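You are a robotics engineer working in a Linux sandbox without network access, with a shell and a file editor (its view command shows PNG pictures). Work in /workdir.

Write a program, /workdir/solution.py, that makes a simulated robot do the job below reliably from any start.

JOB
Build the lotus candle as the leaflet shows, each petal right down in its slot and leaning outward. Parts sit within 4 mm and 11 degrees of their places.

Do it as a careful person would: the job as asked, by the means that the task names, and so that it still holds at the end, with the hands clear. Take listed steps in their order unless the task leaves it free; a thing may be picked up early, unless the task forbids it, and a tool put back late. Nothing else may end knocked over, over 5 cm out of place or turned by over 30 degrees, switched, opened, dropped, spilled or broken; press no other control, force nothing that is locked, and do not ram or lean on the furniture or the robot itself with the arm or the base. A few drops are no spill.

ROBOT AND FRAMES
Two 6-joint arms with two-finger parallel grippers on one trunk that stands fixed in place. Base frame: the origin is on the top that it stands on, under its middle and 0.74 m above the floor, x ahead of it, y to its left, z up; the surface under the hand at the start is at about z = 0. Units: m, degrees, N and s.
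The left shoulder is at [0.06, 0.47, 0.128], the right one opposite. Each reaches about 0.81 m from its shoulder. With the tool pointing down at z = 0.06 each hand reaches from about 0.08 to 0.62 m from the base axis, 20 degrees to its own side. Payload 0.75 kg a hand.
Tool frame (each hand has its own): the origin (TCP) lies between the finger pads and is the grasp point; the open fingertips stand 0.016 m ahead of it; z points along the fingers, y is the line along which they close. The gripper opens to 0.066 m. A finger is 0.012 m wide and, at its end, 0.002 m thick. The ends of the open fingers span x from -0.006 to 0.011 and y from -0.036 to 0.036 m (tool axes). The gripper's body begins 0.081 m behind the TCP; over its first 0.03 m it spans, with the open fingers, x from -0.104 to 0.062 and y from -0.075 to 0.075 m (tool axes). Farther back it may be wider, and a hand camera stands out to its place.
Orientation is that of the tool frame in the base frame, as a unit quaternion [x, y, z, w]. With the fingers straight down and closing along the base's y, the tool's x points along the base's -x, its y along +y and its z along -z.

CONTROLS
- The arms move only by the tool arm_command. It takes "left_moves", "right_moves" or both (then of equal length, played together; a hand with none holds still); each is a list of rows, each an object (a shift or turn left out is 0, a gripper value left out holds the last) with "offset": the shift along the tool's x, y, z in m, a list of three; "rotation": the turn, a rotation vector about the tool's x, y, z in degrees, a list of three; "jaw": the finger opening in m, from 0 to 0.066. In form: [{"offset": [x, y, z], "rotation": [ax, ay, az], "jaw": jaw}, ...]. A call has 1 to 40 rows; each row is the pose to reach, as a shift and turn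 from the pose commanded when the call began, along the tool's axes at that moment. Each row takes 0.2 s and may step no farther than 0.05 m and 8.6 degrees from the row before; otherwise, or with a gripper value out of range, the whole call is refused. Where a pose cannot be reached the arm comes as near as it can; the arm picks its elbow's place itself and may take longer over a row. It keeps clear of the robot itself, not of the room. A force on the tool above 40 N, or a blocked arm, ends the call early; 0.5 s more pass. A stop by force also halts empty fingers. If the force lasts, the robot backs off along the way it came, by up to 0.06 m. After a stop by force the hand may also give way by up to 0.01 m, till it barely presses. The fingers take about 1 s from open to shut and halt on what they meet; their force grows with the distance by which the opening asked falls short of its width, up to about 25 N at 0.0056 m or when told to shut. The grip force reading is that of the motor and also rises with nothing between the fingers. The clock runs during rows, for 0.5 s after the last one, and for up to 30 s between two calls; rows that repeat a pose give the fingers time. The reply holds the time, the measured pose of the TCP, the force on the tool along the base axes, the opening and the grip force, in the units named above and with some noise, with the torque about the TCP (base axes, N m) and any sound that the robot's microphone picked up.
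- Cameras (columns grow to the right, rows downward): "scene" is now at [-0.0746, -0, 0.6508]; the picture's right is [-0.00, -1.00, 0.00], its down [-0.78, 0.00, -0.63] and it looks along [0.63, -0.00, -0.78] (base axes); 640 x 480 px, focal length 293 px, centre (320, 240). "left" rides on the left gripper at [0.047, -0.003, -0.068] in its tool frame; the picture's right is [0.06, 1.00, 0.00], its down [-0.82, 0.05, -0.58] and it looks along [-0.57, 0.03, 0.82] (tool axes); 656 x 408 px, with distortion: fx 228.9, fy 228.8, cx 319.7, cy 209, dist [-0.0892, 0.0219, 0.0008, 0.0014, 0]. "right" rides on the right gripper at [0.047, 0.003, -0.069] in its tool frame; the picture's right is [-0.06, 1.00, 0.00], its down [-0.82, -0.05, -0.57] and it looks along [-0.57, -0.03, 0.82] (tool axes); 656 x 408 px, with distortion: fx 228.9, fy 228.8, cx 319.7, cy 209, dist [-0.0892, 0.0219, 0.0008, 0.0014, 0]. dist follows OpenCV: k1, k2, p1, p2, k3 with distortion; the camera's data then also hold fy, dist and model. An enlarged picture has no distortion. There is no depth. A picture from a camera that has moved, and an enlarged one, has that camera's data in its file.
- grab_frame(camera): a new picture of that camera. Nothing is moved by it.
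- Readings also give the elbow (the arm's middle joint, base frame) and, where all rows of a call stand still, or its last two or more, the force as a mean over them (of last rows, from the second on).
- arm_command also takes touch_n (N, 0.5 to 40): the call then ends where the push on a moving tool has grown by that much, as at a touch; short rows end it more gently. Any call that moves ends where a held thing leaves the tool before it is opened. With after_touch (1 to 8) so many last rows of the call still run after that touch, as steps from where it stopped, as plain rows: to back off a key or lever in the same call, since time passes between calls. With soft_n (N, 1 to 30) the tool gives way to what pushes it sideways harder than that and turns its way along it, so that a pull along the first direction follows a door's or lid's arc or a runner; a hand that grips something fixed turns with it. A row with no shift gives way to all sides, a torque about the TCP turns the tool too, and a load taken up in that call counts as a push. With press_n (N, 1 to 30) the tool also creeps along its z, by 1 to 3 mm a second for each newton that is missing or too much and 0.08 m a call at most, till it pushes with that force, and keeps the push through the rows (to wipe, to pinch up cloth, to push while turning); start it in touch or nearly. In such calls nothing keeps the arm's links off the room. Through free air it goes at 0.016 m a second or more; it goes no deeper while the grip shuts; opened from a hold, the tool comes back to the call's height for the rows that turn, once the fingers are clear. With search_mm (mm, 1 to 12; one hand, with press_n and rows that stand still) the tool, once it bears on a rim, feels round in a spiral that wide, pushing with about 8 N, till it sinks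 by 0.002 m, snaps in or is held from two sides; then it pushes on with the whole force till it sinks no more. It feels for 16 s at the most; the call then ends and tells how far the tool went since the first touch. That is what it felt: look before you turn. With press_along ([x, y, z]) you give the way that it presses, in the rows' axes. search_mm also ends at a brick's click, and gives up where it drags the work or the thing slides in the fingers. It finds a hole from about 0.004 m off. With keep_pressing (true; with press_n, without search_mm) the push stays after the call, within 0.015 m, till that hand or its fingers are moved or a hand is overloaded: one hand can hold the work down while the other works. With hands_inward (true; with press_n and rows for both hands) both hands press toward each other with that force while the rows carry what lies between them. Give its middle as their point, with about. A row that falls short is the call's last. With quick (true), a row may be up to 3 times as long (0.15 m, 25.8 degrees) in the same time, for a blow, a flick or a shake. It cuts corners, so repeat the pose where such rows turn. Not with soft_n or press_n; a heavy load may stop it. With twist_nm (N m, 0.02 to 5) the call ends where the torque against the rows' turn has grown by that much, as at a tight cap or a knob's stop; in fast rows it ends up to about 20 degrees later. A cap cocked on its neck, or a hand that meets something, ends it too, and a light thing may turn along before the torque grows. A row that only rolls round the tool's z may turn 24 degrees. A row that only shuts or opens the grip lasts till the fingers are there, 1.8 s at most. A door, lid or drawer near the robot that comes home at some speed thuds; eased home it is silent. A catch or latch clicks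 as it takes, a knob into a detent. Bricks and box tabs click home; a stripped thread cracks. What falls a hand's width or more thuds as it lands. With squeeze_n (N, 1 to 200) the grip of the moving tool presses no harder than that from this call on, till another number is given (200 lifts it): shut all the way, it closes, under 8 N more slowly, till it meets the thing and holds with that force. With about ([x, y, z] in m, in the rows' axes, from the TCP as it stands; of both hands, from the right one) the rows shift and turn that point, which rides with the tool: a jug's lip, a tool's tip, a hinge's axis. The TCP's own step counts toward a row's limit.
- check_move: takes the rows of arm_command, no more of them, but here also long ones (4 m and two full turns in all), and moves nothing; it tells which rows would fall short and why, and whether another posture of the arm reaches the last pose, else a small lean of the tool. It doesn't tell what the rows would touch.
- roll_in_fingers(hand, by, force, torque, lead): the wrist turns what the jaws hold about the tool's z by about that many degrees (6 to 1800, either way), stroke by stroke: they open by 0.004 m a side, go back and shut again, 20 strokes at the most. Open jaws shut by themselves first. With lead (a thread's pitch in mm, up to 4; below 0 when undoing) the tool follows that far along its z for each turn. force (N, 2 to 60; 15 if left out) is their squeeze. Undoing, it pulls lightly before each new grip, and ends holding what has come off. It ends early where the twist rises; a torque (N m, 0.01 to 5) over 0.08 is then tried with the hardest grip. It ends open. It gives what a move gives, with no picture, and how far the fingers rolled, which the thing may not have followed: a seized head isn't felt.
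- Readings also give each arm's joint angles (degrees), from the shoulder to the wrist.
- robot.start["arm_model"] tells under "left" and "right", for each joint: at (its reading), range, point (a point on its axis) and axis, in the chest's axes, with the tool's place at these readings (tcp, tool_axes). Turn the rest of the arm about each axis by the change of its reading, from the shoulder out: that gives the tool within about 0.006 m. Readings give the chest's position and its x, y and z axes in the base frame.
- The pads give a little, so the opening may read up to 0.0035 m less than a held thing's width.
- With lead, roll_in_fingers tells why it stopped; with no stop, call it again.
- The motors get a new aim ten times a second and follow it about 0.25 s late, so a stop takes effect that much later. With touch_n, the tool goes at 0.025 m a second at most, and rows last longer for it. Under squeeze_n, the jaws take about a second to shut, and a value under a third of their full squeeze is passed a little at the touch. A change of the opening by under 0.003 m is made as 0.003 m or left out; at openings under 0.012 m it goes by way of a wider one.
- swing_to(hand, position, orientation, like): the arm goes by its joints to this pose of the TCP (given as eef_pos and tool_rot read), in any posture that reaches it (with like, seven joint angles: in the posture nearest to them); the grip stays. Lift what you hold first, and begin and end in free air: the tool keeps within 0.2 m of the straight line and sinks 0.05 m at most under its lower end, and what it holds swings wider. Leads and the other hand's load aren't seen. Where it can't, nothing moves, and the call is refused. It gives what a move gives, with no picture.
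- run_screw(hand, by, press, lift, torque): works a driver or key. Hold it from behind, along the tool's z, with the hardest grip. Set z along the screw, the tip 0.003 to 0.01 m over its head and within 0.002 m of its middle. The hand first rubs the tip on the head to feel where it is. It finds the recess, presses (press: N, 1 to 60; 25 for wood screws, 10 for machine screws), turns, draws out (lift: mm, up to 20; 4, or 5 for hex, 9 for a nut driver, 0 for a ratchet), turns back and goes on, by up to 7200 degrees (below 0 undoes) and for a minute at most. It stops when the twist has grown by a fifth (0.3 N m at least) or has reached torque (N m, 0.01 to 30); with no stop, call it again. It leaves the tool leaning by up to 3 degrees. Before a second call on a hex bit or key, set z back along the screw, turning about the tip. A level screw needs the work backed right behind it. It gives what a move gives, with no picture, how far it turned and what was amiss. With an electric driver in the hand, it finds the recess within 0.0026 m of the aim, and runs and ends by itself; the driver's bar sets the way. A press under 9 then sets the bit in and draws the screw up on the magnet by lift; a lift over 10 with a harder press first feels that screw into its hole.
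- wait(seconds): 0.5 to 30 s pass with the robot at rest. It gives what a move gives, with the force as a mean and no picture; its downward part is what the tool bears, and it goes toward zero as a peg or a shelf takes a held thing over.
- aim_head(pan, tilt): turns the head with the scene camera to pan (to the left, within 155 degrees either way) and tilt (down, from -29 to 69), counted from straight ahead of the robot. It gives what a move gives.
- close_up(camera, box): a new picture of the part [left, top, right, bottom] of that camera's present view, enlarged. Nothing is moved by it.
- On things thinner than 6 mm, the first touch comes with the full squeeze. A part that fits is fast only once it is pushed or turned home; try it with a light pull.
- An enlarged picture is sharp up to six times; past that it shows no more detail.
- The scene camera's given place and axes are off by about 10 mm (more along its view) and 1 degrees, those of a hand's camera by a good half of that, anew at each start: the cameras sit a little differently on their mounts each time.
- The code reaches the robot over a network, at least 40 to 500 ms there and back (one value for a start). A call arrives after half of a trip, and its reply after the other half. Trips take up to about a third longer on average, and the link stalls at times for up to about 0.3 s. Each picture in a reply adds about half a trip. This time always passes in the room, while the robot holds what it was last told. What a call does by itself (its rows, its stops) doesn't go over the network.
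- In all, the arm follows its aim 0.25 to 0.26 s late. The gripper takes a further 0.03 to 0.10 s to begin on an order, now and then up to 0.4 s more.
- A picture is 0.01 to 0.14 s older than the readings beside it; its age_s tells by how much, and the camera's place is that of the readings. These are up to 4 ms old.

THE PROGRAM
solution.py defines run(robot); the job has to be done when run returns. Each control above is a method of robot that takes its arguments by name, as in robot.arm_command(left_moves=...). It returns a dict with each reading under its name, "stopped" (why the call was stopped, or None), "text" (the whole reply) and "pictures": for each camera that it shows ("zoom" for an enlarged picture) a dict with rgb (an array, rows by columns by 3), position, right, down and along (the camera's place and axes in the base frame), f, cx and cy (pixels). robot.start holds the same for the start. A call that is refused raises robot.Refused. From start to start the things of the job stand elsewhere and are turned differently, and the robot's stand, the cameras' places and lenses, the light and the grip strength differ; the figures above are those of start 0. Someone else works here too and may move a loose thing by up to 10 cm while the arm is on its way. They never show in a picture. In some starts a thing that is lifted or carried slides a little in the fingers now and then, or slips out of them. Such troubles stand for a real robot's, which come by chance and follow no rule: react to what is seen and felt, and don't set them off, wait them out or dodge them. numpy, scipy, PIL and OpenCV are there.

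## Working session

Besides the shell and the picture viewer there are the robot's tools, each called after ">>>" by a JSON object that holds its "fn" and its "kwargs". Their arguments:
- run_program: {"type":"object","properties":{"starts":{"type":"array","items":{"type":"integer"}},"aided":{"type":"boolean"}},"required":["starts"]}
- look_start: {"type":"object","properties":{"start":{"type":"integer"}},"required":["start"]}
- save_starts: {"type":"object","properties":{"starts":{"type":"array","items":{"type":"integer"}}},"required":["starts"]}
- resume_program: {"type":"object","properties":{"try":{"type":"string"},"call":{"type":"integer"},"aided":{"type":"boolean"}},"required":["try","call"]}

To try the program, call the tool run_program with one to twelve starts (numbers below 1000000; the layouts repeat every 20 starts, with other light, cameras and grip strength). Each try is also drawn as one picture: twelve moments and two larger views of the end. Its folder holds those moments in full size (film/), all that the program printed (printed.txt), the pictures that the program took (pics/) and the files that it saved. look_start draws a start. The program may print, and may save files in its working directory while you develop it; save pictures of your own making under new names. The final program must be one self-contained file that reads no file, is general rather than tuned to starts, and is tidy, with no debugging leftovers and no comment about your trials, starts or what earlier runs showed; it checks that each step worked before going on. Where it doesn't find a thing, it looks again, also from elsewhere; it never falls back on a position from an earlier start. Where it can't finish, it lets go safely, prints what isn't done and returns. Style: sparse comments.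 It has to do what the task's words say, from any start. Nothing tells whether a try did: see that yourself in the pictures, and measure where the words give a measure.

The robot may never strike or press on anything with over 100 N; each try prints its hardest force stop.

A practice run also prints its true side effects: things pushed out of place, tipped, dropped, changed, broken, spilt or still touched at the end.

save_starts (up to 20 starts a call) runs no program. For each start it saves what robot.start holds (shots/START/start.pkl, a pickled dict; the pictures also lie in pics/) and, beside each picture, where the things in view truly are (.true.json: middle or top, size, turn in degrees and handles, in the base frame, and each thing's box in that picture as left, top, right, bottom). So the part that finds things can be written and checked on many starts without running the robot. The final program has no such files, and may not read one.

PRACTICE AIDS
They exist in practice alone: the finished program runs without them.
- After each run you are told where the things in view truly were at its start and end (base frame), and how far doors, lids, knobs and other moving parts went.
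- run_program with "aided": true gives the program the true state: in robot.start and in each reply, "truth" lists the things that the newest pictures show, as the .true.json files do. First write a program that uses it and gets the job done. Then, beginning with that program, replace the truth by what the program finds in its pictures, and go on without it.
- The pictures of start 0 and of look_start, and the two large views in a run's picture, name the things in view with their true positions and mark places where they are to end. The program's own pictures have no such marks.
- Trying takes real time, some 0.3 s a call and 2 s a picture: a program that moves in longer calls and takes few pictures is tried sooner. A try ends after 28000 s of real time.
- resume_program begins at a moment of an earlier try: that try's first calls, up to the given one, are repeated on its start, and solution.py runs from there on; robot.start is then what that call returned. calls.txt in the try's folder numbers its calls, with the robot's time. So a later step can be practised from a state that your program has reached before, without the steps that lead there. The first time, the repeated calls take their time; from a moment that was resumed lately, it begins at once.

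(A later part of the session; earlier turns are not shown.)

```bash
cd /workdir && ls && cat build.sh && wc -l src/*
```

```text
build.sh
dv.sh
ed.py
ends.py
lib.py
m2.py
meas.py
mont.py
old
pics
rec.py
rr.py
runs
scn.py
shots
solution.py
solution_036.py
src
src_022
src_024
src_025
src_026
src_034
src_035
src_036
src_041
st.py
start0
sum.py
sv.py
sv2.py
t10.py
t11.py
t12.py
t13.py
t14.py
t15.py
t16.py
t17.py
t18.py
t19.py
t20.py
t21.py
t22.py
t23.py
t24.py
t25.py
t26.py
t27.py
t28.py
t29.py
t30.py
t31.py
t32.py
t33.py
t34.py
t35.py
t36.py
t37.py
t38.py
t39.py
t4.py
t40.py
t41.py
t42.py
t43.py
t44.py
t45.py
t46.py
t47.py
t48.py
t49.py
t5.py
t50.py
t51.py
t52.py
t53.py
t54.py
t6.py
t7.py
t8.py
t9.py
v
#!/bin/bash
# ./build.sh [dev [extra]]
cd /workdir/src && cat geo.py kin.py view.py base.py shape.py room.py find.py arm.py calib.py plan.py route.py eyes.py job.py ${1:+dev.py} ${2:+$2.py} > ../solution.py && cd .. && python -c "import ast;ast.parse(open('solution.py').read())" && wc -l solution.py
   200 src/arm.py
   116 src/base.py
    54 src/calib.py
    95 src/dev.py
   269 src/eyes.py
   216 src/find.py
   107 src/geo.py
   523 src/job.py
    68 src/kin.py
   417 src/plan.py
   192 src/room.py
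    91 src/route.py
   232 src/shape.py
   236 src/view.py
    30 src/x1.py
    32 src/x2.py
    35 src/x3.py
    23 src/x4.py
    33 src/x5.py
  2969 total
```

```bash
cd /workdir && cp -r src src_042 && ./build.sh && awk 'length>120' solution.py | wc -l && grep -n -i -E "pkl|open\(|dev|debug|start [0-9]|trial" solution.py | head; python -m pyflakes solution.py 2>/dev/null | head
```

```text
2721 solution.py
0
1077:        """Groups of trial poses, each with whether it stands in a slot and whether it is free to tilt."""
1096:    def best_poses(self, anchor, trials, count):
1104:        for trial in trials:
1105:            centre = apply(trial, shape.cloud).mean(0)
1106:            pose = moved(trial, view.on_level(anchor, centre[2]) - centre)
1111:            ranked.append((score, moved(trial, goal - centre)))
1145:        for trials, sunk, free in self.families(anchor):
1146:            poses = self.best_poses(anchor, trials, 1 if sunk else 6 if free else 3)
```

```bash
cd /workdir && cat src/job.py
```

```text
# ---------------------------------------------------------------- the job

STEPS = [[("blue", i) for i in (0, 2, 4, 6)], [("blue", i) for i in (1, 3, 5, 7)],
         [("pink", i) for i in (1, 3, 5)], [("pink", i) for i in (0, 2, 4)],
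         [("white", i) for i in range(4)], [("wax", 0)]]


class Job:
    def __init__(self, robot):
        self.link = Link(robot)
        self.arms = [Arm(self.link, side) for side in ("left", "right")]
        self.room = Room([arm.kin.shoulder * [1, 1, 0] for arm in self.arms])
        self.eyes = Eyes(self.link, self.room)
        self.held = None
        self.busy = None
        self.surveyed = None
        self.followed = False
        self.stalls = self.layings = 0

    # ---- moving about

    def router(self, arm, share=1.0):
        held = self.held if self.held and self.held.arm is arm else None
        points = [HAND_POINTS, finger_points(arm.opening), finger_points(arm.opening if held else JAW_OPEN - 0.012)]
        if held:
            points.append(apply(inv(held.grip.pose), held.part.shape.cloud))
        margin = 32 * MM if self.room.clutter else 15 * MM
        return Router(arm, self.room.heights(held and held.part), np.vstack(points), share * margin)

    def travel(self, arm, goal, jaw=None, descend=True):
        """Crosses over to above the goal and, unless told not to, goes down to it."""
        if self.busy not in (None, arm):
            self.park()
        self.busy = arm
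        way = next(filter(None, (self.router(arm, share).way(goal) for share in (1.0, 0.6, 0.2))), None)
        if way is None:
            raise Trouble(f"no free way for the {arm.side} arm")
        arm.follow((way[:1], 0.7), *[([q], 1.0) for q in way[1:]], *[([goal], 0.6)] * descend, jaw=jaw)

    def park(self):
        if self.busy:
            self.travel(self.busy, PARK)
            self.busy.swing(PARK)
            self.busy = None

    def plan(self, method, *arguments):
        """The plan with full margins, or the lenient one where that is much better."""
        strict = method(Planner(self.room, self.arms), *arguments)
        if strict and strict.cost < AIMLESS:
            return strict
        lenient = method(Planner(self.room, self.arms, lenient=True), *arguments)
        return lenient if lenient and (strict is None or lenient.cost + 3 < strict.cost) else strict

    def reach(self, arm, tool):
        q = arm.solve(tool, 0.3 * DEG)
        if q is None:
            raise Trouble(f"out of the {arm.side} arm's reach")
        return q

    # ---- getting ready

    def calibrate(self):
        """Learns how the arms and cameras truly sit; tells whether the base stayed put meanwhile."""
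        room, eyes = self.room, self.eyes
        scene, seen = eyes.sight_base()
        eyes.anchor(scene, seen, levelled(seen))
        room.leaflet = find_leaflet(scene, room.base)
        calibration, before = Calibration(self.arms, room.base), room.base
        for arm in self.arms:
            options = self.router(arm, 1.1).viewpoints(room.base[:3, 3] + [0, 0, 0.04], (0.165, 0.2, 0.24), 55 * DEG)
            postures = most_different([q for q, _ in options], 14)
            for q in sorted(postures[:8], key=lambda q: q[5]) + postures[8:]:
                if calibration.count(arm) < 8 and self.router(arm, 0.6).way(q):
                    self.travel(arm, q)
                    self.sight_for(calibration, arm)
            self.park()
        scene, seen = eyes.sight_base()
        seen = max((seen @ rz(angle) for angle in (0, math.pi)), key=lambda T: T[:2, 0] @ before[:2, 0])
        stayed = norm(seen[:2, 3] - before[:2, 3]) < 2.5 * MM and abs(wrap(heading(seen) - heading(before))) < DEG
        if not stayed or min(map(calibration.count, self.arms)) < 5 or np.median(calibration.misfits()) > 4:
            return False
        eyes.anchor(scene, seen, calibration.base)
        room.leaflet = find_leaflet(scene, room.base)
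        return True

    def sight_for(self, calibration, arm):
        known, model = calibration.count(arm), self.eyes.model
        view = self.eyes.hand(arm, calibration.base[:3, 3] + [0, 0, 0.03], 0.125 if known < 3 else 0.1)
        if not known:
            view.cast = rough_cast(view.rgb)
        fit = fit_base(model, view, calibration.base, *(((-8, -4, 0, 4, 8), 35) if known < 3 else ((-2, 0, 2), 12)))
        if fit.score > 0.5:
            arm.cast = (arm.cast * known + model.colour_cast(view, fit.pose)) / (known + 1)
            calibration.add(arm, view, fit)

    # ---- looking at loose parts

    def outlooks(self, point, distances, without):
        """An arm that can look at the point, and its postures with their lines of sight and how hidden the point is."""
        fixtures = self.room.fixtures()
        clouds = [apply(part.pose, part.shape.cloud) for part in self.room.parts if part is not without]
        others = np.vstack([point] + clouds)

        def hidden(ray):
            along = (point - others) @ ray
            return np.sum((along > 5 * MM) & (np.linalg.norm(np.cross(point - others, ray), axis=1) < 15 * MM)) / 100

        for arm in sorted(self.arms, key=lambda arm: norm(point - arm.kin.shoulder) - 0.15 * (arm is self.busy)):
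            for far in distances:
                free = [(q, ray, hidden(ray)) for q, ray in self.router(arm).viewpoints(point, [far], 48 * DEG)
                        if fixtures.clearance(point - np.outer(np.linspace(0.02, far, 40), ray)) > 0]
                if len(free) > 3:
                    return arm, free
        return None, []

    def examine(self, part):
        """Finds from two sides how a loose part lies."""
        room, point = self.room, part.middle
        arm, options = self.outlooks(point, (0.15, 0.19, 0.24, 0.3), part)
        missed = self.eyes.missed(part)
        options = options[missed % 3::3] if missed and len(options) > 8 else options
        views, rays = [], []
        for _ in range(2 if options else 0):
            def awkward(option):
                apart = min([math.acos(min(1.0, option[1] @ ray)) for ray in rays], default=0.0)
                wanted = abs(apart - 45 * DEG) if rays else abs(math.acos(-option[1][2]) - (15 + 10 * missed) * DEG)
                return wanted + 0.12 * np.abs(option[0] - arm.q).max() + 0.7 * option[2]

            q, ray, _ = min(options, key=awkward)
            self.travel(arm, q, jaw=JAW_OPEN)
            views.append(self.eyes.hand(arm, point, 0.09 if part.shape.kind == "wax" else 0.06))
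            rays.append(ray)
        room.parts.remove(part)
        found = views and self.eyes.identify(views, part.shape, point)
        if not found:
            self.eyes.phantoms.append(part)
            raise Trouble(f"no {NAMES[part.shape.kind]} where one was seen")
        found.failures = part.failures
        self.eyes.adopt(found)

    def search(self, shape):
        """Looks with the hands for a part that the head camera does not see: in the flower, then all over the table."""
        room, centre = self.room, self.room.base[:3, 3] + [0, 0, 0.04]
        edges = [] if room.leaflet is None else list(apply(room.leaflet, [[0.06, 0.25, 0.02], [0.06, -0.25, 0.02]]))
        grid = [np.array([x, y, 0.03]) for x in (0.12, 0.3, 0.48) for y in (-0.5, -0.3, -0.1, 0.1, 0.3, 0.5)]
        grid.sort(key=lambda point: (point[1] < 0, norm(point - centre)))
        sights = [(centre + 0.08 * way, 0.09, -way) for way in circle(6)]
        sights += [(point, 0.15, np.zeros(3)) for point in edges + grid]
        for point, radius, slant in [(centre, 0.12, np.zeros(3))] + sights:
            arm, options = self.outlooks(point, (0.22, 0.28), None)
            if options:
                costs = [ray @ ([0, 0, 1] - slant) + 0.03 * np.abs(q - arm.q).max() for q, ray, _ in options]
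                self.travel(arm, options[np.argmin(costs)][0], jaw=JAW_OPEN)
                for part, score in Finder(self.eyes.hand(arm, point, radius), shape, room, room.parts).parts():
                    if score > 0.45 and self.eyes.believes(part, score):
                        room.parts.append(part)
                        return True
        return False

    # ---- picking up

    def fetch(self, hop):
        arm, part, grip, room = hop.arm, hop.part, hop.grip, self.room
        part.pose = hop.source
        tool = part.pose @ grip.pose
        postures = [self.reach(arm, T) for T in (tool @ shift(z=-STANDOFF), tool)]
        if min(leeway(arm, q, grip.opening) for q in postures) < DOUBT:
            self.travel(arm, postures[0], jaw=grip.opening, descend=False)
            if arm.would_fall_short(postures):
                room.vain.append((tool, 8 * DEG))
                return
        part.failures += 1
        self.travel(arm, postures[0], jaw=grip.opening)
        fit = self.last_look(arm, part)
        if fit.score < (0.3 if grip.pinches else max(0.75 - 0.05 * part.failures, 0.5)):
            part.racked = part.examined = False
            print(f"The {NAMES[part.shape.kind]} is not as expected; looking again.")
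            return
        slip = apply(fit.pose, part.shape.middle) - part.middle
        if norm(slip[:2]) > (6 if part.sunk else 3.5) * MM or gap(part.pose, fit.pose)[1] > 8 * DEG:
            part.pose, part.examined = room.settled(part, fit.pose), True
            return
        room.vain.append((tool, 14 * DEG))
        try:
            self.grasp(hop, fit.pose, fit.pose @ grip.pose)
        except Trouble:
            part.racked = part.examined = False
            raise
        if part.slot:
            room.vain.pop()
        if part.sunk:
            self.draw_out()
        else:
            aside = room.out_from_under(apply(fit.pose, part.shape.cloud))
            if aside.any():
                arm.glide(moved(arm.pose, aside + [0, 0, 3 * MM]), 0.15)
            arm.glide(moved(arm.pose, [0, 0, 22 * MM]), 0.2)
            self.see_held()

    def draw_out(self):
        """Draws the gripped petal upright out of its slot, since a canted tab would take the rack along."""
        arm, part, start = self.held.arm, self.held.part, self.held.arm.pose
        tab = self.held.source @ shift(z=6 * MM)
        upright = shift(*tab[:3, 3]) @ rz(heading(tab)) @ inv(tab) @ start
        loosened = arm.line(moved(upright, [0, 0, MM]))
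        part.racked, part.slot = False, None
        arm.follow((loosened, 0.15), (arm.line(moved(upright, [0, 0, 23 * MM]), loosened[-1]), 0.2))
        if foot_hidden(part.shape, self.see_held(), part.pose):
            arm.glide(start, 0.15)
            part.pose = self.held.source
            self.let_go()
            raise Trouble(f"the {NAMES[part.shape.kind]} sticks in its rack")

    def last_look(self, arm, part):
        prior = Prior(part.pose, [5, 5, 2], [1.5, 1.5, 6], shift(*part.middle))
        return self.eyes.fit_part(self.eyes.hand(arm, part.middle, 0.042), part, prior, [6, 5] + CLOSE, part.sunk)

    def grasp(self, hop, source, tool):
        arm, part = hop.arm, hop.part
        near = arm.line(tool @ shift(z=-22 * MM))
        arm.follow((near, 0.4), (arm.line(tool, near[-1]), 0.2))
        arm.settle(tool, (1.5 if part.sunk else 0.8) * MM)
        if hop.grip.spare() < 2.5 * MM:
            arm.glide(moved(tool, [0, 0, -1.5 * MM]), 0.1, learn=False)
        if gap(arm.pose, tool)[0] < 5 * MM:
            self.held = Hop(hop.cost, arm, part, source, hop.grip.at(inv(source) @ arm.pose), hop.goal)
            arm.set_jaw(0.0, squeeze_n=200)
            if self.held.grips and -7 * MM < arm.opening - hop.grip.width < 3 * MM:
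                return
            self.held = None
            arm.set_jaw(hop.grip.opening)
        arm.glide(arm.pose @ shift(z=-STANDOFF), 0.3)
        raise Trouble(f"the grip missed the {NAMES[part.shape.kind]}")

    def see_held(self, wide=True, sunk=False):
        """Finds how the part lies in the fingers, and returns the view."""
        arm, part, grip = self.held.arm, self.held.part, self.held.grip
        if not self.held.grips:
            raise Trouble(f"the {NAMES[part.shape.kind]} has left the fingers")
        part.pose = arm.pose @ inv(grip.pose)
        view = self.eyes.hand(arm, apply(part.pose, part.shape.middle * 0.45), 0.046, holding=grip.width > 20 * MM)
        pivot = arm.pose @ shift(*apply(inv(grip.pose), grip.contacts.mean(0)))
        best = None
        for angle in (0, 18, -18, 36, -36, 60, -60, 90, -90):
            guess = pivot @ ry(angle * DEG) @ inv(pivot) @ part.pose
            wide = wide or best is not None
            prior = Prior(guess, 3, [6, 14 if wide else 5, 6], pivot)
            fit = self.eyes.fit_part(view, part, prior, [6] * wide + CLOSE, sunk)
            best = fit if best is None or fit.score * fit.area ** 2 > 1.1 * best.score * best.area ** 2 else best
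            if best.score > 0.58 or grip.pinches:
                break
        if best.score > 0.4:
            part.pose = best.pose
            self.held.grip = grip.at(inv(best.pose) @ arm.pose)
        return view

    def push(self, part, arm, tool, offset):
        """Pushes a part that no grip fits into the open."""
        self.room.vain.append((tool, 14 * DEG))
        postures = [self.reach(arm, T) for T in (tool @ shift(z=-STANDOFF), tool)]
        self.travel(arm, postures[0], jaw=FORK, descend=False)
        while arm.would_fall_short(postures + [self.reach(arm, moved(tool, offset))]):
            offset = 0.7 * offset
            if norm(offset) < 0.02:
                return
        self.travel(arm, postures[0])
        fit = self.last_look(arm, part)
        if fit.score > 0.55:
            tool = moved(tool, apply(fit.pose, part.shape.middle) - part.middle)
        part.examined, self.surveyed = False, None
        arm.glide(tool, 0.2)
        arm.settle(tool, MM)
        arm.glide(moved(tool, offset), 0.12, learn=False)
        arm.glide(moved(tool, offset - 6 * MM * unit(offset)), 0.2)
        arm.glide(moved(arm.pose, [0, 0, STANDOFF]), 0.3)

    def make_room(self, part):
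        """Frees a part that no grip fits, by pushing it or taking a neighbour away; tells whether it could."""
        planner = Planner(self.room, self.arms, lenient=True)
        push = planner.push(part)
        part.failures += 1
        if push and part.failures % 4:
            self.push(part, *push)
            return True
        options = []
        for other in (other for other in self.room.parts if other is not part):
            far = np.linalg.norm(apply(other.pose, other.shape.cloud) - part.middle - [0, 0, 0.02], axis=1).min()
            slots = [other.slot] if other.slot else self.room.free_slots(other.shape.kind)[:1]
            hop = planner.detour(other, slots) if far < (0.04 if other.slot else 0.09) else None
            options += [(far + 0.002 * hop.cost + 0.05 * bool(other.slot), hop)] if hop else []
        if options:
            hop = min(options, key=lambda option: option[0])[1]
            if hop.part.slot:
                self.room.wedged.append(part.middle)
                hop = planner.blocker([hop.part.slot], OVERHANG) or hop
            self.fetch(hop)
            part.examined = False
        return bool(options or push)

    # ---- putting down

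    def deliver(self, slots):
        arm, part, grip = self.held.arm, self.held.part, self.held.grip
        planner = Planner(self.room, self.arms, lenient=True)
        slots = [slot for slot in slots if slot[0] == part.shape.kind and not self.room.strays(part)]
        wanted = [self.held.goal] if self.held.goal in slots else slots
        options = [(*planner.seating(arm, grip, slot, part), slot) for slot in slots]
        cost, turned, slot = min(options, key=lambda option: option[0] + DETOUR * (option[2] not in wanted),
                                 default=(NEVER, None, None))
        if cost < NEVER and (slot in wanted or self.held.goal is None) and self.held.tries < 2:
            return self.seat(slot, turned)
        laying = self.plan(Planner.laying, arm, part, grip, wanted or self.room.free_slots(part.shape.kind)[:1])
        if laying:
            return self.lay(laying.pose, laying.rested)
        if cost < NEVER:
            return self.seat(slot, turned)
        self.set_down()

    def seat(self, slot, turned):
        arm, part, room = self.held.arm, self.held.part, self.room
        depth = part.shape.depth

        def tool_at(height, base, nudge=0.0):
            return room.seat(slot, base) @ shift(0, nudge, depth + height) @ turned @ self.held.grip.pose

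        self.travel(arm, self.reach(arm, tool_at(HOVER, room.base)), descend=False)
        planned = self.held.grip
        self.see_held()
        if gap(planned.pose, self.held.grip.pose)[1] > 6 * DEG or gap(planned.pose, self.held.grip.pose)[0] > 5 * MM:
            return
        followed, self.followed = self.followed, False
        if not self.eyes.base_in_place(arm) and not followed:
            return self.follow_base()
        self.held.tries += 1
        hover = self.reach(arm, tool_at(HOVER, room.base))
        arm.follow(([hover], 0.5), (arm.line(tool_at(5 * MM, room.base), hover), 0.25))
        for nudge in (0, 0, 0.9 * MM, -0.9 * MM):
            base = self.line_up(partial(tool_at, nudge=nudge))
            if self.push_home(partial(tool_at, base=base, nudge=nudge), room.seat(slot, base)):
                break
            sunk = room.seat(slot, base)[2, 3] + depth - part.pose[2, 3]
            arm.glide(moved(arm.pose, [0, 0, max(sunk + 6 * MM, MM)]), 0.15)
        else:
            arm.glide(moved(arm.pose, [0, 0, HOVER - 6 * MM]), 0.2)
            self.held.goal = None
            raise Trouble(f"the {NAMES[slot[0]]} does not go into its slot")
        self.let_go()
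        part.examined = True
        prior = Prior(part.pose, 2, 4)
        fit = self.eyes.fit_part(self.eyes.hand(arm, part.middle, 0.042), part, prior, CLOSE[1:], sunk=True)
        part.pose = room.base @ inv(base) @ fit.pose
        if fit.score > 0.4 and room.sits(part.pose, room.seat(slot), 2 * MM):
            part.slot, room.vain = slot, []
            part.failures = self.stalls = self.layings = 0
            print(f"The {NAMES[slot[0]]} is seated ({len(room.seated)} of {sum(NEEDED.values())}).")
        else:
            part.examined = False

    def line_up(self, tool_at):
        """Brings the part's foot right over the slot; returns the base as the hand sees it."""
        arm, part, base = self.held.arm, self.held.part, self.room.base
        for _ in range(4):
            fit = self.eyes.fit_slots(self.see_held(wide=False))
            if fit.count > 15 and fit.score < 0.25:
                raise Trouble("the slot is not in sight")
            if fit.count > 15 and fit.score > 0.4:
                base = fit.pose
            goal = tool_at(3 * MM, base)
            if gap(goal, arm.pose)[1] > 18 * DEG:
                raise Trouble(f"the {NAMES[part.shape.kind]} has turned in the fingers")
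            miss = apply(goal @ inv(self.held.grip.pose), np.zeros(3)) - part.pose[:3, 3]
            if norm(miss[:2]) < 0.55 * MM and gap(goal, arm.pose)[1] < 2 * DEG:
                break
            arm.glide(goal, 0.2)
            arm.settle(goal, 0.5 * MM, (1, 1, 0.2))
            if norm(miss[:2]) < 2 * MM and norm((arm.pose - goal)[:2, 3]) < 0.5 * MM:
                break
        return base

    def push_home(self, tool_at, seat):
        """Lowers the part into its slot, straightening it if it binds on the way; tells whether it is home."""
        arm, part = self.held.arm, self.held.part
        for beyond in (1.5 * MM, 2.5 * MM, 3.5 * MM):
            arm.glide(tool_at(-part.shape.depth - beyond), 0.08, learn=False)
            self.see_held(wide=False, sunk=True)
            if self.room.sits(part.pose, seat, 1.5 * MM):
                return True
            if part.pose[2, 3] - seat[2, 3] > part.shape.depth - 5 * MM:
                break
        return False

    def follow_base(self):
        print("The base is not where it was; looking for it.")
        arm = self.held.arm
        aside = shift(0.27, 0.8 * arm.kin.shoulder[1], 0.17) @ DOWN
        self.travel(arm, self.reach(arm, aside))
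        self.eyes.track_base(self.eyes.scene())
        self.followed = True

    def let_go(self):
        arm, opening = self.held.arm, self.held.grip.opening
        self.held = None
        self.layings += 1
        arm.set_jaw(opening)
        back = arm.pose @ shift(z=-STANDOFF)
        arm.glide(back if arm.allows(arm.kin.inverse(back, arm.q), 0.0) else arm.pose @ shift(z=-STANDOFF / 2), 0.3)

    def lay(self, pose, rested):
        arm, part, planned = self.held.arm, self.held.part, self.held.grip
        self.travel(arm, self.reach(arm, moved(pose, [0, 0, STANDOFF]) @ planned.pose))
        self.see_held()
        if gap(planned.pose, self.held.grip.pose)[1] > 6 * DEG:
            return
        tool = pose @ planned.pose
        lowest = apply(tool @ inv(self.held.grip.pose), part.shape.corners)[..., 2].min()
        arm.glide(moved(tool, [0, 0, max(0.0, 0.3 * MM - lowest)]), 0.2)
        self.let_go()
        part.pose, part.examined = rested, gap(rested, pose)[1] < 20 * DEG

    def set_down(self):
        """Lowers whatever is held onto a free spot, as it hangs."""
        arm, part, grip = self.held.arm, self.held.part, self.held.grip
        planner = Planner(self.room, self.arms, lenient=True)
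        points = np.vstack([apply(inv(grip.pose), part.shape.cloud), finger_points(grip.opening)])
        for spot, yaw in itertools.product(planner.free_spots(part), range(0, 360, 30)):
            tool = shift(*spot) @ rz(yaw * DEG) @ DOWN
            tool = moved(tool, [0, 0, MM - apply(tool, points)[:, 2].min()])
            if planner.strain(arm, tool, grip, STANDOFF, part) < NEVER:
                self.travel(arm, self.reach(arm, moved(tool, [0, 0, STANDOFF])))
                arm.glide(tool, 0.2)
                self.let_go()
                part.pose, part.examined = moved(part.shape.resting(ry(part.shape.flat[0])), spot), False
                return
        raise Trouble("no free spot on the table")

    # ---- the whole

    def open_slots(self):
        """The free slots of the present step, and those of later steps with the same kind of part."""
        steps = [free for step in STEPS for free in [[slot for slot in step if slot not in self.room.seated]] if free]
        slots = steps[0] if steps else []
        return slots, [slot for step in steps[1:] for slot in step if slot[0] == slots[0][0]]

    def advance(self):
        """Takes the next step; tells whether anything is left to try."""
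        slots, later = self.open_slots()
        kind = slots[0][0] if slots else "done"
        if self.held:
            self.deliver(slots)
            return True
        if self.surveyed != kind:
            self.park()
            self.eyes.survey()
            self.surveyed = kind
            return True
        if not slots:
            return False
        due = [part for part in self.room.parts if part.shape.kind == kind and not part.slot]
        parts = self.room.strays()[:1] or due
        unsure = [part for part in parts if not (part.racked or part.examined)]
        if unsure:
            self.examine(min(unsure, key=lambda part: norm(part.middle - (self.busy or self.arms[0]).pose[:3, 3])))
            return True
        if self.layings > 30:
            return False
        hop = self.plan(Planner.blocker, slots, 30 * MM if self.layings % 5 == 4 else OVERHANG)
        hop = hop or self.plan(Planner.next_hop, parts, slots, later)
        if hop:
            self.fetch(hop)
            return True
        self.stalls += 1
        if self.stalls > 14:
            return False
        return any(self.make_room(part) for part in parts) or self.search(SHAPES[kind])

    def recover(self):
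        """Backs off upward after a stop and makes sure of what the hand holds."""
        arm = self.busy
        if arm:
            router = self.router(arm)
            height = min(apply(arm.pose, router.points)[:, 2].min() + 0.04, CRUISE)
            arm.follow(([router.lifted(arm.q, height)], 0.3), learn=False)
            arm.swing(arm.q)
        if self.held and not self.held.grips:
            self.room.parts.remove(self.held.part)
            self.held = None

    def build(self):
        for arm in self.arms:
            arm.swing(PARK)
        if not any(self.calibrate() for _ in range(3)):
            raise Trouble("the arms could not be calibrated")
        troubles, shaken = 0, False
        for _ in range(300):
            try:
                if shaken:
                    self.recover()
                    shaken = False
                if not self.advance():
                    return
            except (Trouble, self.link.robot.Refused) as trouble:
                print(f"Trouble: {trouble}")
                troubles, shaken, self.surveyed = troubles + 1, True, None
                if troubles > 25:
                    raise

    def finish(self):
        if self.held:
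            self.set_down()
        self.park()


def run(robot):
    job = Job(robot)
    for stage in (job.build, job.finish):
        try:
            stage()
        except (Trouble, robot.Refused) as trouble:
            print(f"Giving up: {trouble}")
    missing = [f"{NAMES[kind]} {index + 1}" for kind in NEEDED for _, index in job.room.free_slots(kind)]
    print("Not seated: " + ", ".join(missing) if missing else "The lotus candle is built.")
```

```bash
cd /workdir && cat src/plan.py
```

```text
# ---------------------------------------------------------------- planning

DOWN = ry(math.pi)
STANDOFF, HOVER = 40 * MM, 30 * MM
WIDE, NARROW, FORK = 13 * MM, 6 * MM, 13 * MM
BEST_PITCH = -10
DETOUR, AIMLESS, STAGE = 4.0, 12.0, 20.0
DOUBT, OVERHANG = 40 * MM, 3.5 * MM


class Grip:
    """The tool's pose in a part's frame, with the two points that the pads touch."""

    def __init__(self, pose, contacts, cost, slack=WIDE):
        self.pose, self.contacts, self.cost = pose, contacts, cost
        self.width = norm(contacts[0] - contacts[1])
        self.opening = self.width + slack
        self.pinches = self.width < 1.5 * PINCH

    def at(self, pose, slack=WIDE):
        return Grip(pose, self.contacts, self.cost, slack)

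    @property
    def pitch(self):
        return math.atan2(-self.pose[0, 2], -self.pose[2, 2])

    @property
    def sees_foot(self):
        """Whether the camera looks at the part's inner side, as it must for seating."""
        across = self.width > 20 * MM and abs(self.pose[1, 1]) > math.cos(30 * DEG)
        return across and self.pose[0, 0] < 0 and -56 * DEG < self.pitch < 16 * DEG

    def off_centre(self):
        return abs(apply(inv(self.pose), self.contacts)[:, 1].mean())

    def spare(self):
        """How far the contacts lie inside the pads' edges."""
        x, _, z = apply(inv(self.pose), self.contacts).T
        return float(np.minimum(FINGERTIP - z, pad_half_width(z) - np.abs(x - PAD_MIDDLE)).min())


def pad_half_width(z):
    return 6 * MM + 0.27 * (FINGERTIP - z)


def skews_of(shape):
    """Turns of the closing line with their costs; only friction holds against a turn out of the blade's plane."""
    skews = [(np.zeros(3), 0.0)]
    if shape.kind in RINGS:
        lying = ry(shape.flat[0])
        for axis, angles in [([0, 0, 1], (5, 10, 20)), ([1, 0, 0], (6, 11, 22)),
                             (lying[2, :3], (8, 16, 23)), (lying[0, :3], (16,))]:
            for skew in np.outer(angles + tuple(-angle for angle in angles), axis):
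                skews.append((skew * DEG, (norm(skew) / 14) ** 2 + (skew @ shape.lengthwise / 7.5) ** 2))
    return skews


def grips_of(shape):
    grips = []
    for rank, (site, half, depth) in enumerate(shape.sites):
        contacts = apply(site, np.outer([1, -1], [0, half, 0]))
        pitches = range(-180, 180, 10 if half > PINCH / 2 else 20)
        skews = skews_of(shape)[:None if rank < 2 else 1]
        for pitch, (skew, cost), flip in itertools.product(pitches, skews, (0, math.pi)):
            turned = to_pose(np.r_[0, 0, 0, skew]) @ ry(pitch * DEG) @ DOWN @ rz(flip)
            pose = site @ turned @ shift(-PAD_MIDDLE, 0, -depth)
            grip = Grip(pose, contacts, cost + min(rank ** 2, 4))
            x, y, z = apply(inv(grip.pose), shape.cloud).T
            between = (z < FINGERTIP) & (np.abs(x - PAD_MIDDLE) < pad_half_width(z))
            if np.abs(y[between]).max() < half + 1.2 * MM and z.min() > -60 * MM and grip.spare() > 2 * MM:
                grips.append(grip)
    return sorted(grips, key=lambda grip: grip.cost)


GRIPS = {kind: grips_of(shape) for kind, shape in SHAPES.items()}
SEATING_GRIPS = {kind: [grip for grip in grips if grip.sees_foot] for kind, grips in GRIPS.items()}
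WAYS_DOWN = {kind: shape.ways_down() for kind, shape in SHAPES.items()}


def releases(kind, grip, slant=62 * DEG):
    """Those of the ways down that leave room for a hand with this grip, cheapest first."""
    found = []
    tips = np.vstack([finger_points(opening) for opening in (grip.width, grip.opening)])
    for cost, pose, stage in WAYS_DOWN[kind]:
        tool = pose @ grip.pose
        if -tool[2, 2] > math.cos(slant):
            drop = max(0.5 * MM, MM - apply(tool, tips)[:, 2].min(), 7 * MM - apply(tool, HAND_POINTS)[:, 2].min())
            found += [(cost + stage * STAGE + drop / (5 * MM), moved(pose, [0, 0, drop]), stage)] * int(drop < 9 * MM)
    return sorted(found, key=lambda way: way[0])


def leans(angles):
    """Upright, and tipped by each of these angles (degrees) to eight sides."""
    return [np.eye(4)] + [rz(i * 45 * DEG) @ rx(angle * DEG) @ rz(-i * 45 * DEG) for angle in angles for i in range(8)]


def arm_points(arm, q):
    """Points along the underside of the forearm."""
    frames = arm.kin.frames(q)
    line = np.linspace(frames[2][:3, 3], frames[4][:3, 3], 12)
    return (line[:, None] + circle(6) * 30 * MM - [0, 0, 30 * MM]).reshape(-1, 3)


def folds_onto_itself(arm, q):
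    if q[4] < 90 * DEG:
        return False
    frames = arm.kin.frames(q)
    x, y, z = apply(inv(frames[4] @ ry(-q[4])) @ frames[-1], HAND_POINTS[HAND_POINTS[:, 2] > -0.145]).T
    return bool(np.any((x < 0) & (np.hypot(y, z) < 40 * MM)))


def leeway(arm, q, opening=JAW_OPEN):
    """The hand's room toward the foot of its own arm; with less than DOUBT the robot may hold it back."""
    points = apply(arm.kin.forward(q - arm.offset), np.vstack([HAND_POINTS, finger_points(opening)]))
    return np.linalg.norm(points - arm.kin.shoulder + [0, 0, 0.1], axis=1).min() - 97 * MM


class Hop:
    """One arm takes a part from the pose source by that grip, for a slot or for the table."""

    def __init__(self, cost, arm, part, source, grip, slot=None):
        self.cost, self.arm, self.part, self.source, self.grip, self.slot = cost, arm, part, source, grip, slot
        self.goal = slot
        self.tries = 0

    @property
    def grips(self):
        """Whether the shut fingers have anything between them."""
        return self.arm.opening > 0.12 * self.grip.width


Laying = namedtuple("Laying", "cost pose rested")


class Planner:
    """Chooses grips and places in the room as it is now. A lenient one keeps smaller margins."""

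    def __init__(self, room, arms, lenient=False):
        self.room, self.arms = room, arms
        self.margin = (1.2 if lenient else 4) * DEG
        self.body_gap = (0 if lenient else 4) * MM
        self.grow = (0 if lenient else 2) * MM
        self.least_spare = (-0.6 if lenient else 1.5) * MM
        self.slant = (74 if lenient else 62) * DEG
        self.floor = room.floor(self.grow)
        self.known = {}

    def remember(self, key, compute):
            self.known[key] = compute()

    def maps(self, without):
        """The heights without that part: as they are, and with room to spare."""
        def compute():
            heights = self.room.heights(without, self.grow)
            return heights, heights.grown(4 * MM)

        return self.remember(("maps", without), compute)

    def strain(self, arm, tool, grip, rise, without):
        """The cost of having the hand there and of leaving along its axis or straight up."""
        q = arm.solve(tool, self.margin)
        if q is None or folds_onto_itself(arm, q):
            return NEVER
        exits = [tool @ shift(z=-STANDOFF), moved(tool, [0, 0, rise])]
        postures = [q] + [arm.kin.inverse(T, q) for T in exits]
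        if not all(arm.allows(p, self.margin) for p in postures):
            return NEVER
        room = min(leeway(arm, p, grip.opening) for p in postures[:2])
        if room < 8 * MM or self.room.is_vain(tool):
            return NEVER
        poses = [tool, tool @ shift(z=-STANDOFF / 2), exits[0]]
        tips = np.vstack([finger_points(grip.opening), finger_points(grip.width)])
        fingers = np.vstack([apply(T, tips) for T in poses])
        body = np.vstack([apply(T, HAND_POINTS) for T in poses] + [arm_points(arm, q)]) - [0, 0, self.body_gap + MM]
        tight, roomy = self.maps(without)
        if tight.clearance(fingers) < 0 or tight.clearance(body) < 0:
            return NEVER
        crowded = 0.7 * (roomy.clearance(fingers) < 0) + 0.7 * (roomy.clearance(body - [0, 0, 4 * MM]) < 0)
        stretched = max(0.0, 1 - (min(p[2] for p in postures) - 25 * DEG) / (25 * DEG))
        cramped = 8 * max(0.0, 1 - room / DOUBT) ** 1.5
        wound_up = 0.5 * max(0.0, 1 - arm.kin.margin(q - arm.offset) / (15 * DEG))
        return crowded + stretched + cramped + wound_up

    def rise_needed(self, tool, grip, without):
        """How far the tool must rise for its fingertips to clear what the part lies on."""
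        tips = np.vstack([both_sides(FINGER[0], opening) for opening in (grip.width, grip.opening)]).reshape(-1, 3)
        return max(0.0, 0.7 * MM - self.maps(without)[0].clearance(apply(tool, tips)))

    def pick(self, arm, part, grip, without):
        def compute():
            best = None
            for slack, turned in itertools.product((WIDE, NARROW), part.shape.turns):
                source = part.pose @ turned
                tool = source @ grip.pose
                if tool[2, 2] > -0.45 or (best and slack == NARROW):
                    continue
                tool = moved(tool, [0, 0, self.rise_needed(tool, grip.at(tool, slack), without)])
                fitted = grip.at(inv(source) @ tool, slack)
                spare = fitted.spare()
                if spare > self.least_spare and fitted.off_centre() < 0.3 * slack:
                    cost = grip.cost * (1 if part.sunk else 1.5)
                    cost += max(0.0, 1 - spare / (4 * MM), 3 - spare / (0.6 * MM))
                    cost += self.strain(arm, tool, fitted, 25 * MM, without) + 1.5 * (slack == NARROW)
                    if cost < (best.cost if best else NEVER):
                        best = Hop(cost, arm, part, source, fitted)
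            return best

        return self.remember(("pick", arm, part, grip), compute)

    def seating(self, arm, grip, slot, without=None):
        """The cost of seating a part held like that, and the best of its seats."""
        def compute():
            shape, seat = SHAPES[slot[0]], self.room.seat(slot)
            options = [(self.strain(arm, seat @ turned @ grip.pose, grip, HOVER + shape.depth, without), turned)
                       for turned in shape.turns]
            cost, turned = min(options, key=lambda option: option[0])
            return cost + ((grip.pitch / DEG - BEST_PITCH) / 32) ** 2, turned

        return self.remember(("seat", arm, grip, slot), compute) if grip.sees_foot else (NEVER, None)

    def steepest(self, slot):
        """How far a plain grip may slant in that slot; one taken from a lying part slants a lot."""
        return max((-grip.pitch for grip in SEATING_GRIPS[slot[0]] for arm in self.arms
                    if grip.cost == 0 and self.seating(arm, grip, slot)[0] < NEVER), default=0.0)

    def direct(self, part, slot, without):
        """The best hop that takes the part straight to the slot, or None."""
        best, gone = None, without if without and self.room.over_base(without.middle, 0.07) else None
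        for grip, arm in itertools.product(SEATING_GRIPS[slot[0]], self.arms):
            limit = best.cost if best else NEVER
            if grip.cost < limit and grip.cost + self.seating(arm, grip, slot, gone)[0] < limit:
                hop = self.pick(arm, part, grip, without)
                cost = hop.cost + self.seating(arm, grip, slot, gone)[0] if hop else NEVER
                if cost < limit:
                    best = Hop(cost, arm, part, hop.source, hop.grip, slot)
        return best

    def openness(self, without):
        """How far each spot of the table is from whatever stands on it."""
        bare = (self.maps(without)[0].grid == 0).astype(np.uint8)
        return Heights(cv2.distanceTransform(bare, cv2.DIST_L2, 3) * MM)

    def from_shoulders(self, points):
        return np.min([np.linalg.norm((points - shoulder)[..., :2], axis=-1) for shoulder in self.room.shoulders], 0)

    def free_spots(self, without):
        def compute():
            grid = np.array(list(itertools.product(np.arange(0.08, 0.5, 0.01), np.arange(-0.5, 0.5, 0.01), [0])))
            free = self.openness(without).at(grid) * (self.from_shoulders(grid) > 0.24)
            order = np.argsort(0.25 * np.abs(grid[:, 1]) - np.minimum(free, 0.09))
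            spots = []
            for point in grid[order][free[order] > 48 * MM]:
                if len(spots) < 12 and all(norm(point - other) > 55 * MM for other in spots):
                    spots.append(point)
            return spots

        return self.remember(("spots", without), compute)

    def lyings(self, shape, stage, without):
        """Free places, each with such a part as it would lie there: on the table, or propped on a rack's edge."""
        def compute():
            pose = shape.resting(ry(shape.stages[stage]))
            if stage == 0 and shape.prop_gap:
                sides = [levelled(rack) @ rz(angle * DEG) for rack in self.room.racks for angle in range(0, 360, 90)]
                edges = [T @ shift(-RACK_HALF - shape.prop_gap, y) for T in sides for y in np.linspace(-0.08, 0.08, 9)]
                places = [place for place in edges if on_table(place[:3, 3], 0.07)
                          and self.maps(without)[1].clearance(apply(place @ pose, shape.cloud)) > -7.5 * MM]
            else:
                spots = self.free_spots(without)
                places = [shift(*spot) @ rz(yaw * DEG) for spot in spots for yaw in range(0, 360, 30)]
            return [(place, Part(shape, place @ pose)) for place in places]

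        return self.remember(("lyings", shape, stage, without), compute)

    def onward(self, lying, stage, slots, without):
        """The cost of the next hop from there: to one of the slots, or to an earlier stage."""
        kind = lying.shape.kind
        if stage:
            grips = self.remember(("turning", kind, stage), lambda: [
                grip for grip in GRIPS[kind]
                if grip.cost in (0, 1) and any(way[2] < stage for way in releases(kind, grip))])
            hops = [self.pick(arm, lying, grip, without) for grip in grips for arm in self.arms]
        else:
            hops = [self.direct(lying, slot, without) for slot in slots]
        return min([hop.cost for hop in hops if hop] + [AIMLESS + 5 * abs(lying.pose[1, 3])])

    def rests(self, part, stage, slots):
        """The lyings, each with the cost of going on from there; best first."""
        def compute():
            found = [(self.onward(lying, stage, slots, part), place, lying.pose)
                     for place, lying in self.lyings(part.shape, stage, part)]
            return sorted(found, key=lambda option: option[0])

        return self.remember(("rests", part, stage, tuple(slots)), compute)

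    def laying(self, arm, part, grip, slots, limit=NEVER):
        """The best way, cheaper than the limit, to lay the held part down and go on from there; or None."""
        best = None
        for cost, pose, stage in releases(part.shape.kind, grip, self.slant)[:4]:
            for onward, place, rested in self.rests(part, stage, slots) if cost < limit else []:
                if cost + onward >= limit:
                    break
                total = cost + onward + self.strain(arm, place @ pose @ grip.pose, grip, STANDOFF, part)
                if total < limit:
                    best, limit = Laying(total, place @ pose, rested), total
        return best

    def detour(self, part, slots):
        """The best hop that lays the part where it can be taken anew, at the worst just as it hangs; or None."""
        kind = part.shape.kind
        picks = filter(None, (self.pick(arm, part, grip, part) for grip in GRIPS[kind] for arm in self.arms))
        options = [(hop.cost + min([way[0] for way in releases(kind, hop.grip, self.slant)] + [4 * STAGE]), hop)
                   for hop in picks]
        best = None
        for _, hop in sorted(options, key=lambda option: option[0])[:24]:
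            limit = best.cost if best else NEVER
            laying = self.laying(hop.arm, part, hop.grip, slots, limit - hop.cost)
            cost = hop.cost + (laying.cost if laying else 4 * STAGE)
            if cost < limit:
                best = Hop(cost, hop.arm, part, hop.source, hop.grip)
        return best

    def blocker(self, slots, reach):
        """The hop that takes out the inner ring's part that comes nearest over these slots, if within reach."""
        kinds, mouth = list(SHAPES), np.outer(np.linspace(-8, 8, 5) * MM, [0, 1, 0])
        mouths = np.vstack([apply(self.room.seat(slot), mouth) for slot in slots])
        inner = [(np.linalg.norm((apply(part.pose, part.shape.cloud)[:, None] - mouths)[..., :2], axis=2).min(), part)
                 for part in self.room.seated.values() if kinds.index(part.shape.kind) > kinds.index(slots[0][0])]
        near = [part for far, part in sorted(inner, key=lambda pair: pair[0]) if far < reach]
        return next(filter(None, (self.detour(part, [part.slot]) for part in near)), None)

    def slides(self, part):
        """The best level shift in each direction that the part is free to slide in; most open end first."""
        heights, openness = self.maps(part)[0], self.openness(part)
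        points = apply(part.pose, part.shape.cloud)
        snagged = np.sum(points[:, 2] + 2 * MM < heights.at(points))
        found = []
        for way in circle(24):
            ends = []
            for far in np.arange(0.005, 0.16, 0.005):
                end = part.middle + way * far
                blocked = np.sum(points[:, 2] + 2 * MM < heights.at(points + way * far)) > snagged + 3
                if blocked or not on_table(end, 0.06):
                    break
                reach = self.from_shoulders(end)
                gain = min(openness.at(end), 0.05) + min(reach, 0.22) - max(reach - 0.45, 0) - 0.1 * far
                if far > 0.02:
                    ends.append((gain, way * far))
            found += sorted(ends, key=lambda option: -option[0])[:1]
        return [offset for _, offset in sorted(found, key=lambda option: -option[0])]

    def push(self, part):
        """An arm, the tool pose with its fingertips behind the part, and the shift that pushes the part clear."""
        points = apply(part.pose, part.shape.cloud) - part.middle * [1, 1, 0]
        fork = Grip(np.eye(4), np.zeros((2, 3)), 0.0, FORK)
        tips = both_sides(FINGER[0], FORK).reshape(-1, 3)
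        arms = [arm for arm in self.arms if norm(part.middle - arm.kin.shoulder) < 0.68]
        slides = self.slides(part)
        tried = part.failures % max(len(slides), 1)
        for offset in slides[tried:] + slides[:tried]:
            way = unit(offset)
            lane = points[np.abs(np.cross(points, way)[:, 2]) < FORK]
            options = []
            for arm, lean, yaw in itertools.product(arms, leans((20, 40)), range(0, 360, 30)):
                tool = lean @ rz(yaw * DEG) @ DOWN @ shift(-PAD_MIDDLE, 0, -FINGERTIP)
                back = (lane @ way).min() - (apply(tool, tips) @ way).max() - 7 * MM
                tool = moved(tool, part.middle * [1, 1, 0] + way * back)
                tool = moved(tool, [0, 0, 2 * MM - self.floor.clearance(apply(tool, tips))])
                if apply(tool, tips)[:, 2].min() < lane[:, 2].max() - 1.5 * MM:
                    cost = self.strain(arm, tool, fork, STANDOFF, None) + tilt(lean) + abs(tool[:3, 1] @ way)
                    if cost < NEVER:
                        options.append((cost, arm, tool))
            best = None
            for cost, arm, tool in sorted(options, key=lambda option: option[0])[:16]:
                steps = np.arange(0.01, norm(offset) + 0.012, 0.01)
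                free = list(itertools.takewhile(
                    lambda far: self.strain(arm, moved(tool, way * far), fork, STANDOFF, part) < NEVER, steps))
                if len(free) > 2 and (best is None or free[-1] > norm(best[2]) + 0.025):
                    best = arm, tool, way * free[-1]
            if best:
                return best
        return None

    def next_hop(self, parts, slots, later):
        """Shares the parts out among these slots and the later ones, and returns the next hop for these.

        Slots that a dropped part could not be brought into come first.
        """
        if not parts:
            return None
        if parts[0].shape.kind != slots[0][0]:
            return self.detour(parts[0], self.room.free_slots(parts[0].shape.kind)[:1])
        hops = [[self.direct(part, slot, part) for slot in slots + later] for part in parts]
        costs = np.array([[hop.cost if hop else NEVER for hop in row] for row in hops])
        for j in np.flatnonzero(costs.max(0) > DETOUR):
            samples = self.lyings(parts[0].shape, 0, None)[:48]
            relayed = min([self.onward(lying, 0, [(slots + later)[j]], None) for _, lying in samples], default=AIMLESS)
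            costs[:, j] = np.minimum(costs[:, j], DETOUR + relayed)
        costs += [[part.failures] for part in parts]
        costs[:, len(slots):] = 0.8 * costs[:, len(slots):] + 10
        order = [(costs[i, j] > DETOUR, costs[i, j] + self.steepest(slots[j]) / (4 * DEG), i, j)
                 for i, j in zip(*linear_sum_assignment(costs)) if j < len(slots)]
        for *_, i, j in sorted(order):
            hop = hops[i][j]
            if hop is None or hop.cost > DETOUR:
                other = self.detour(parts[i], [slots[j]])
                hop = other if other and (hop is None or other.cost + DETOUR / 2 < hop.cost) else hop
            if hop:
                hop.goal = slots[j]
                return hop
        direct = [hop for row in hops for hop in row[:len(slots)] if hop]
        others = direct or filter(None, (self.detour(part, slots) for part in parts))
        return min(others, key=lambda hop: hop.cost, default=None)
```

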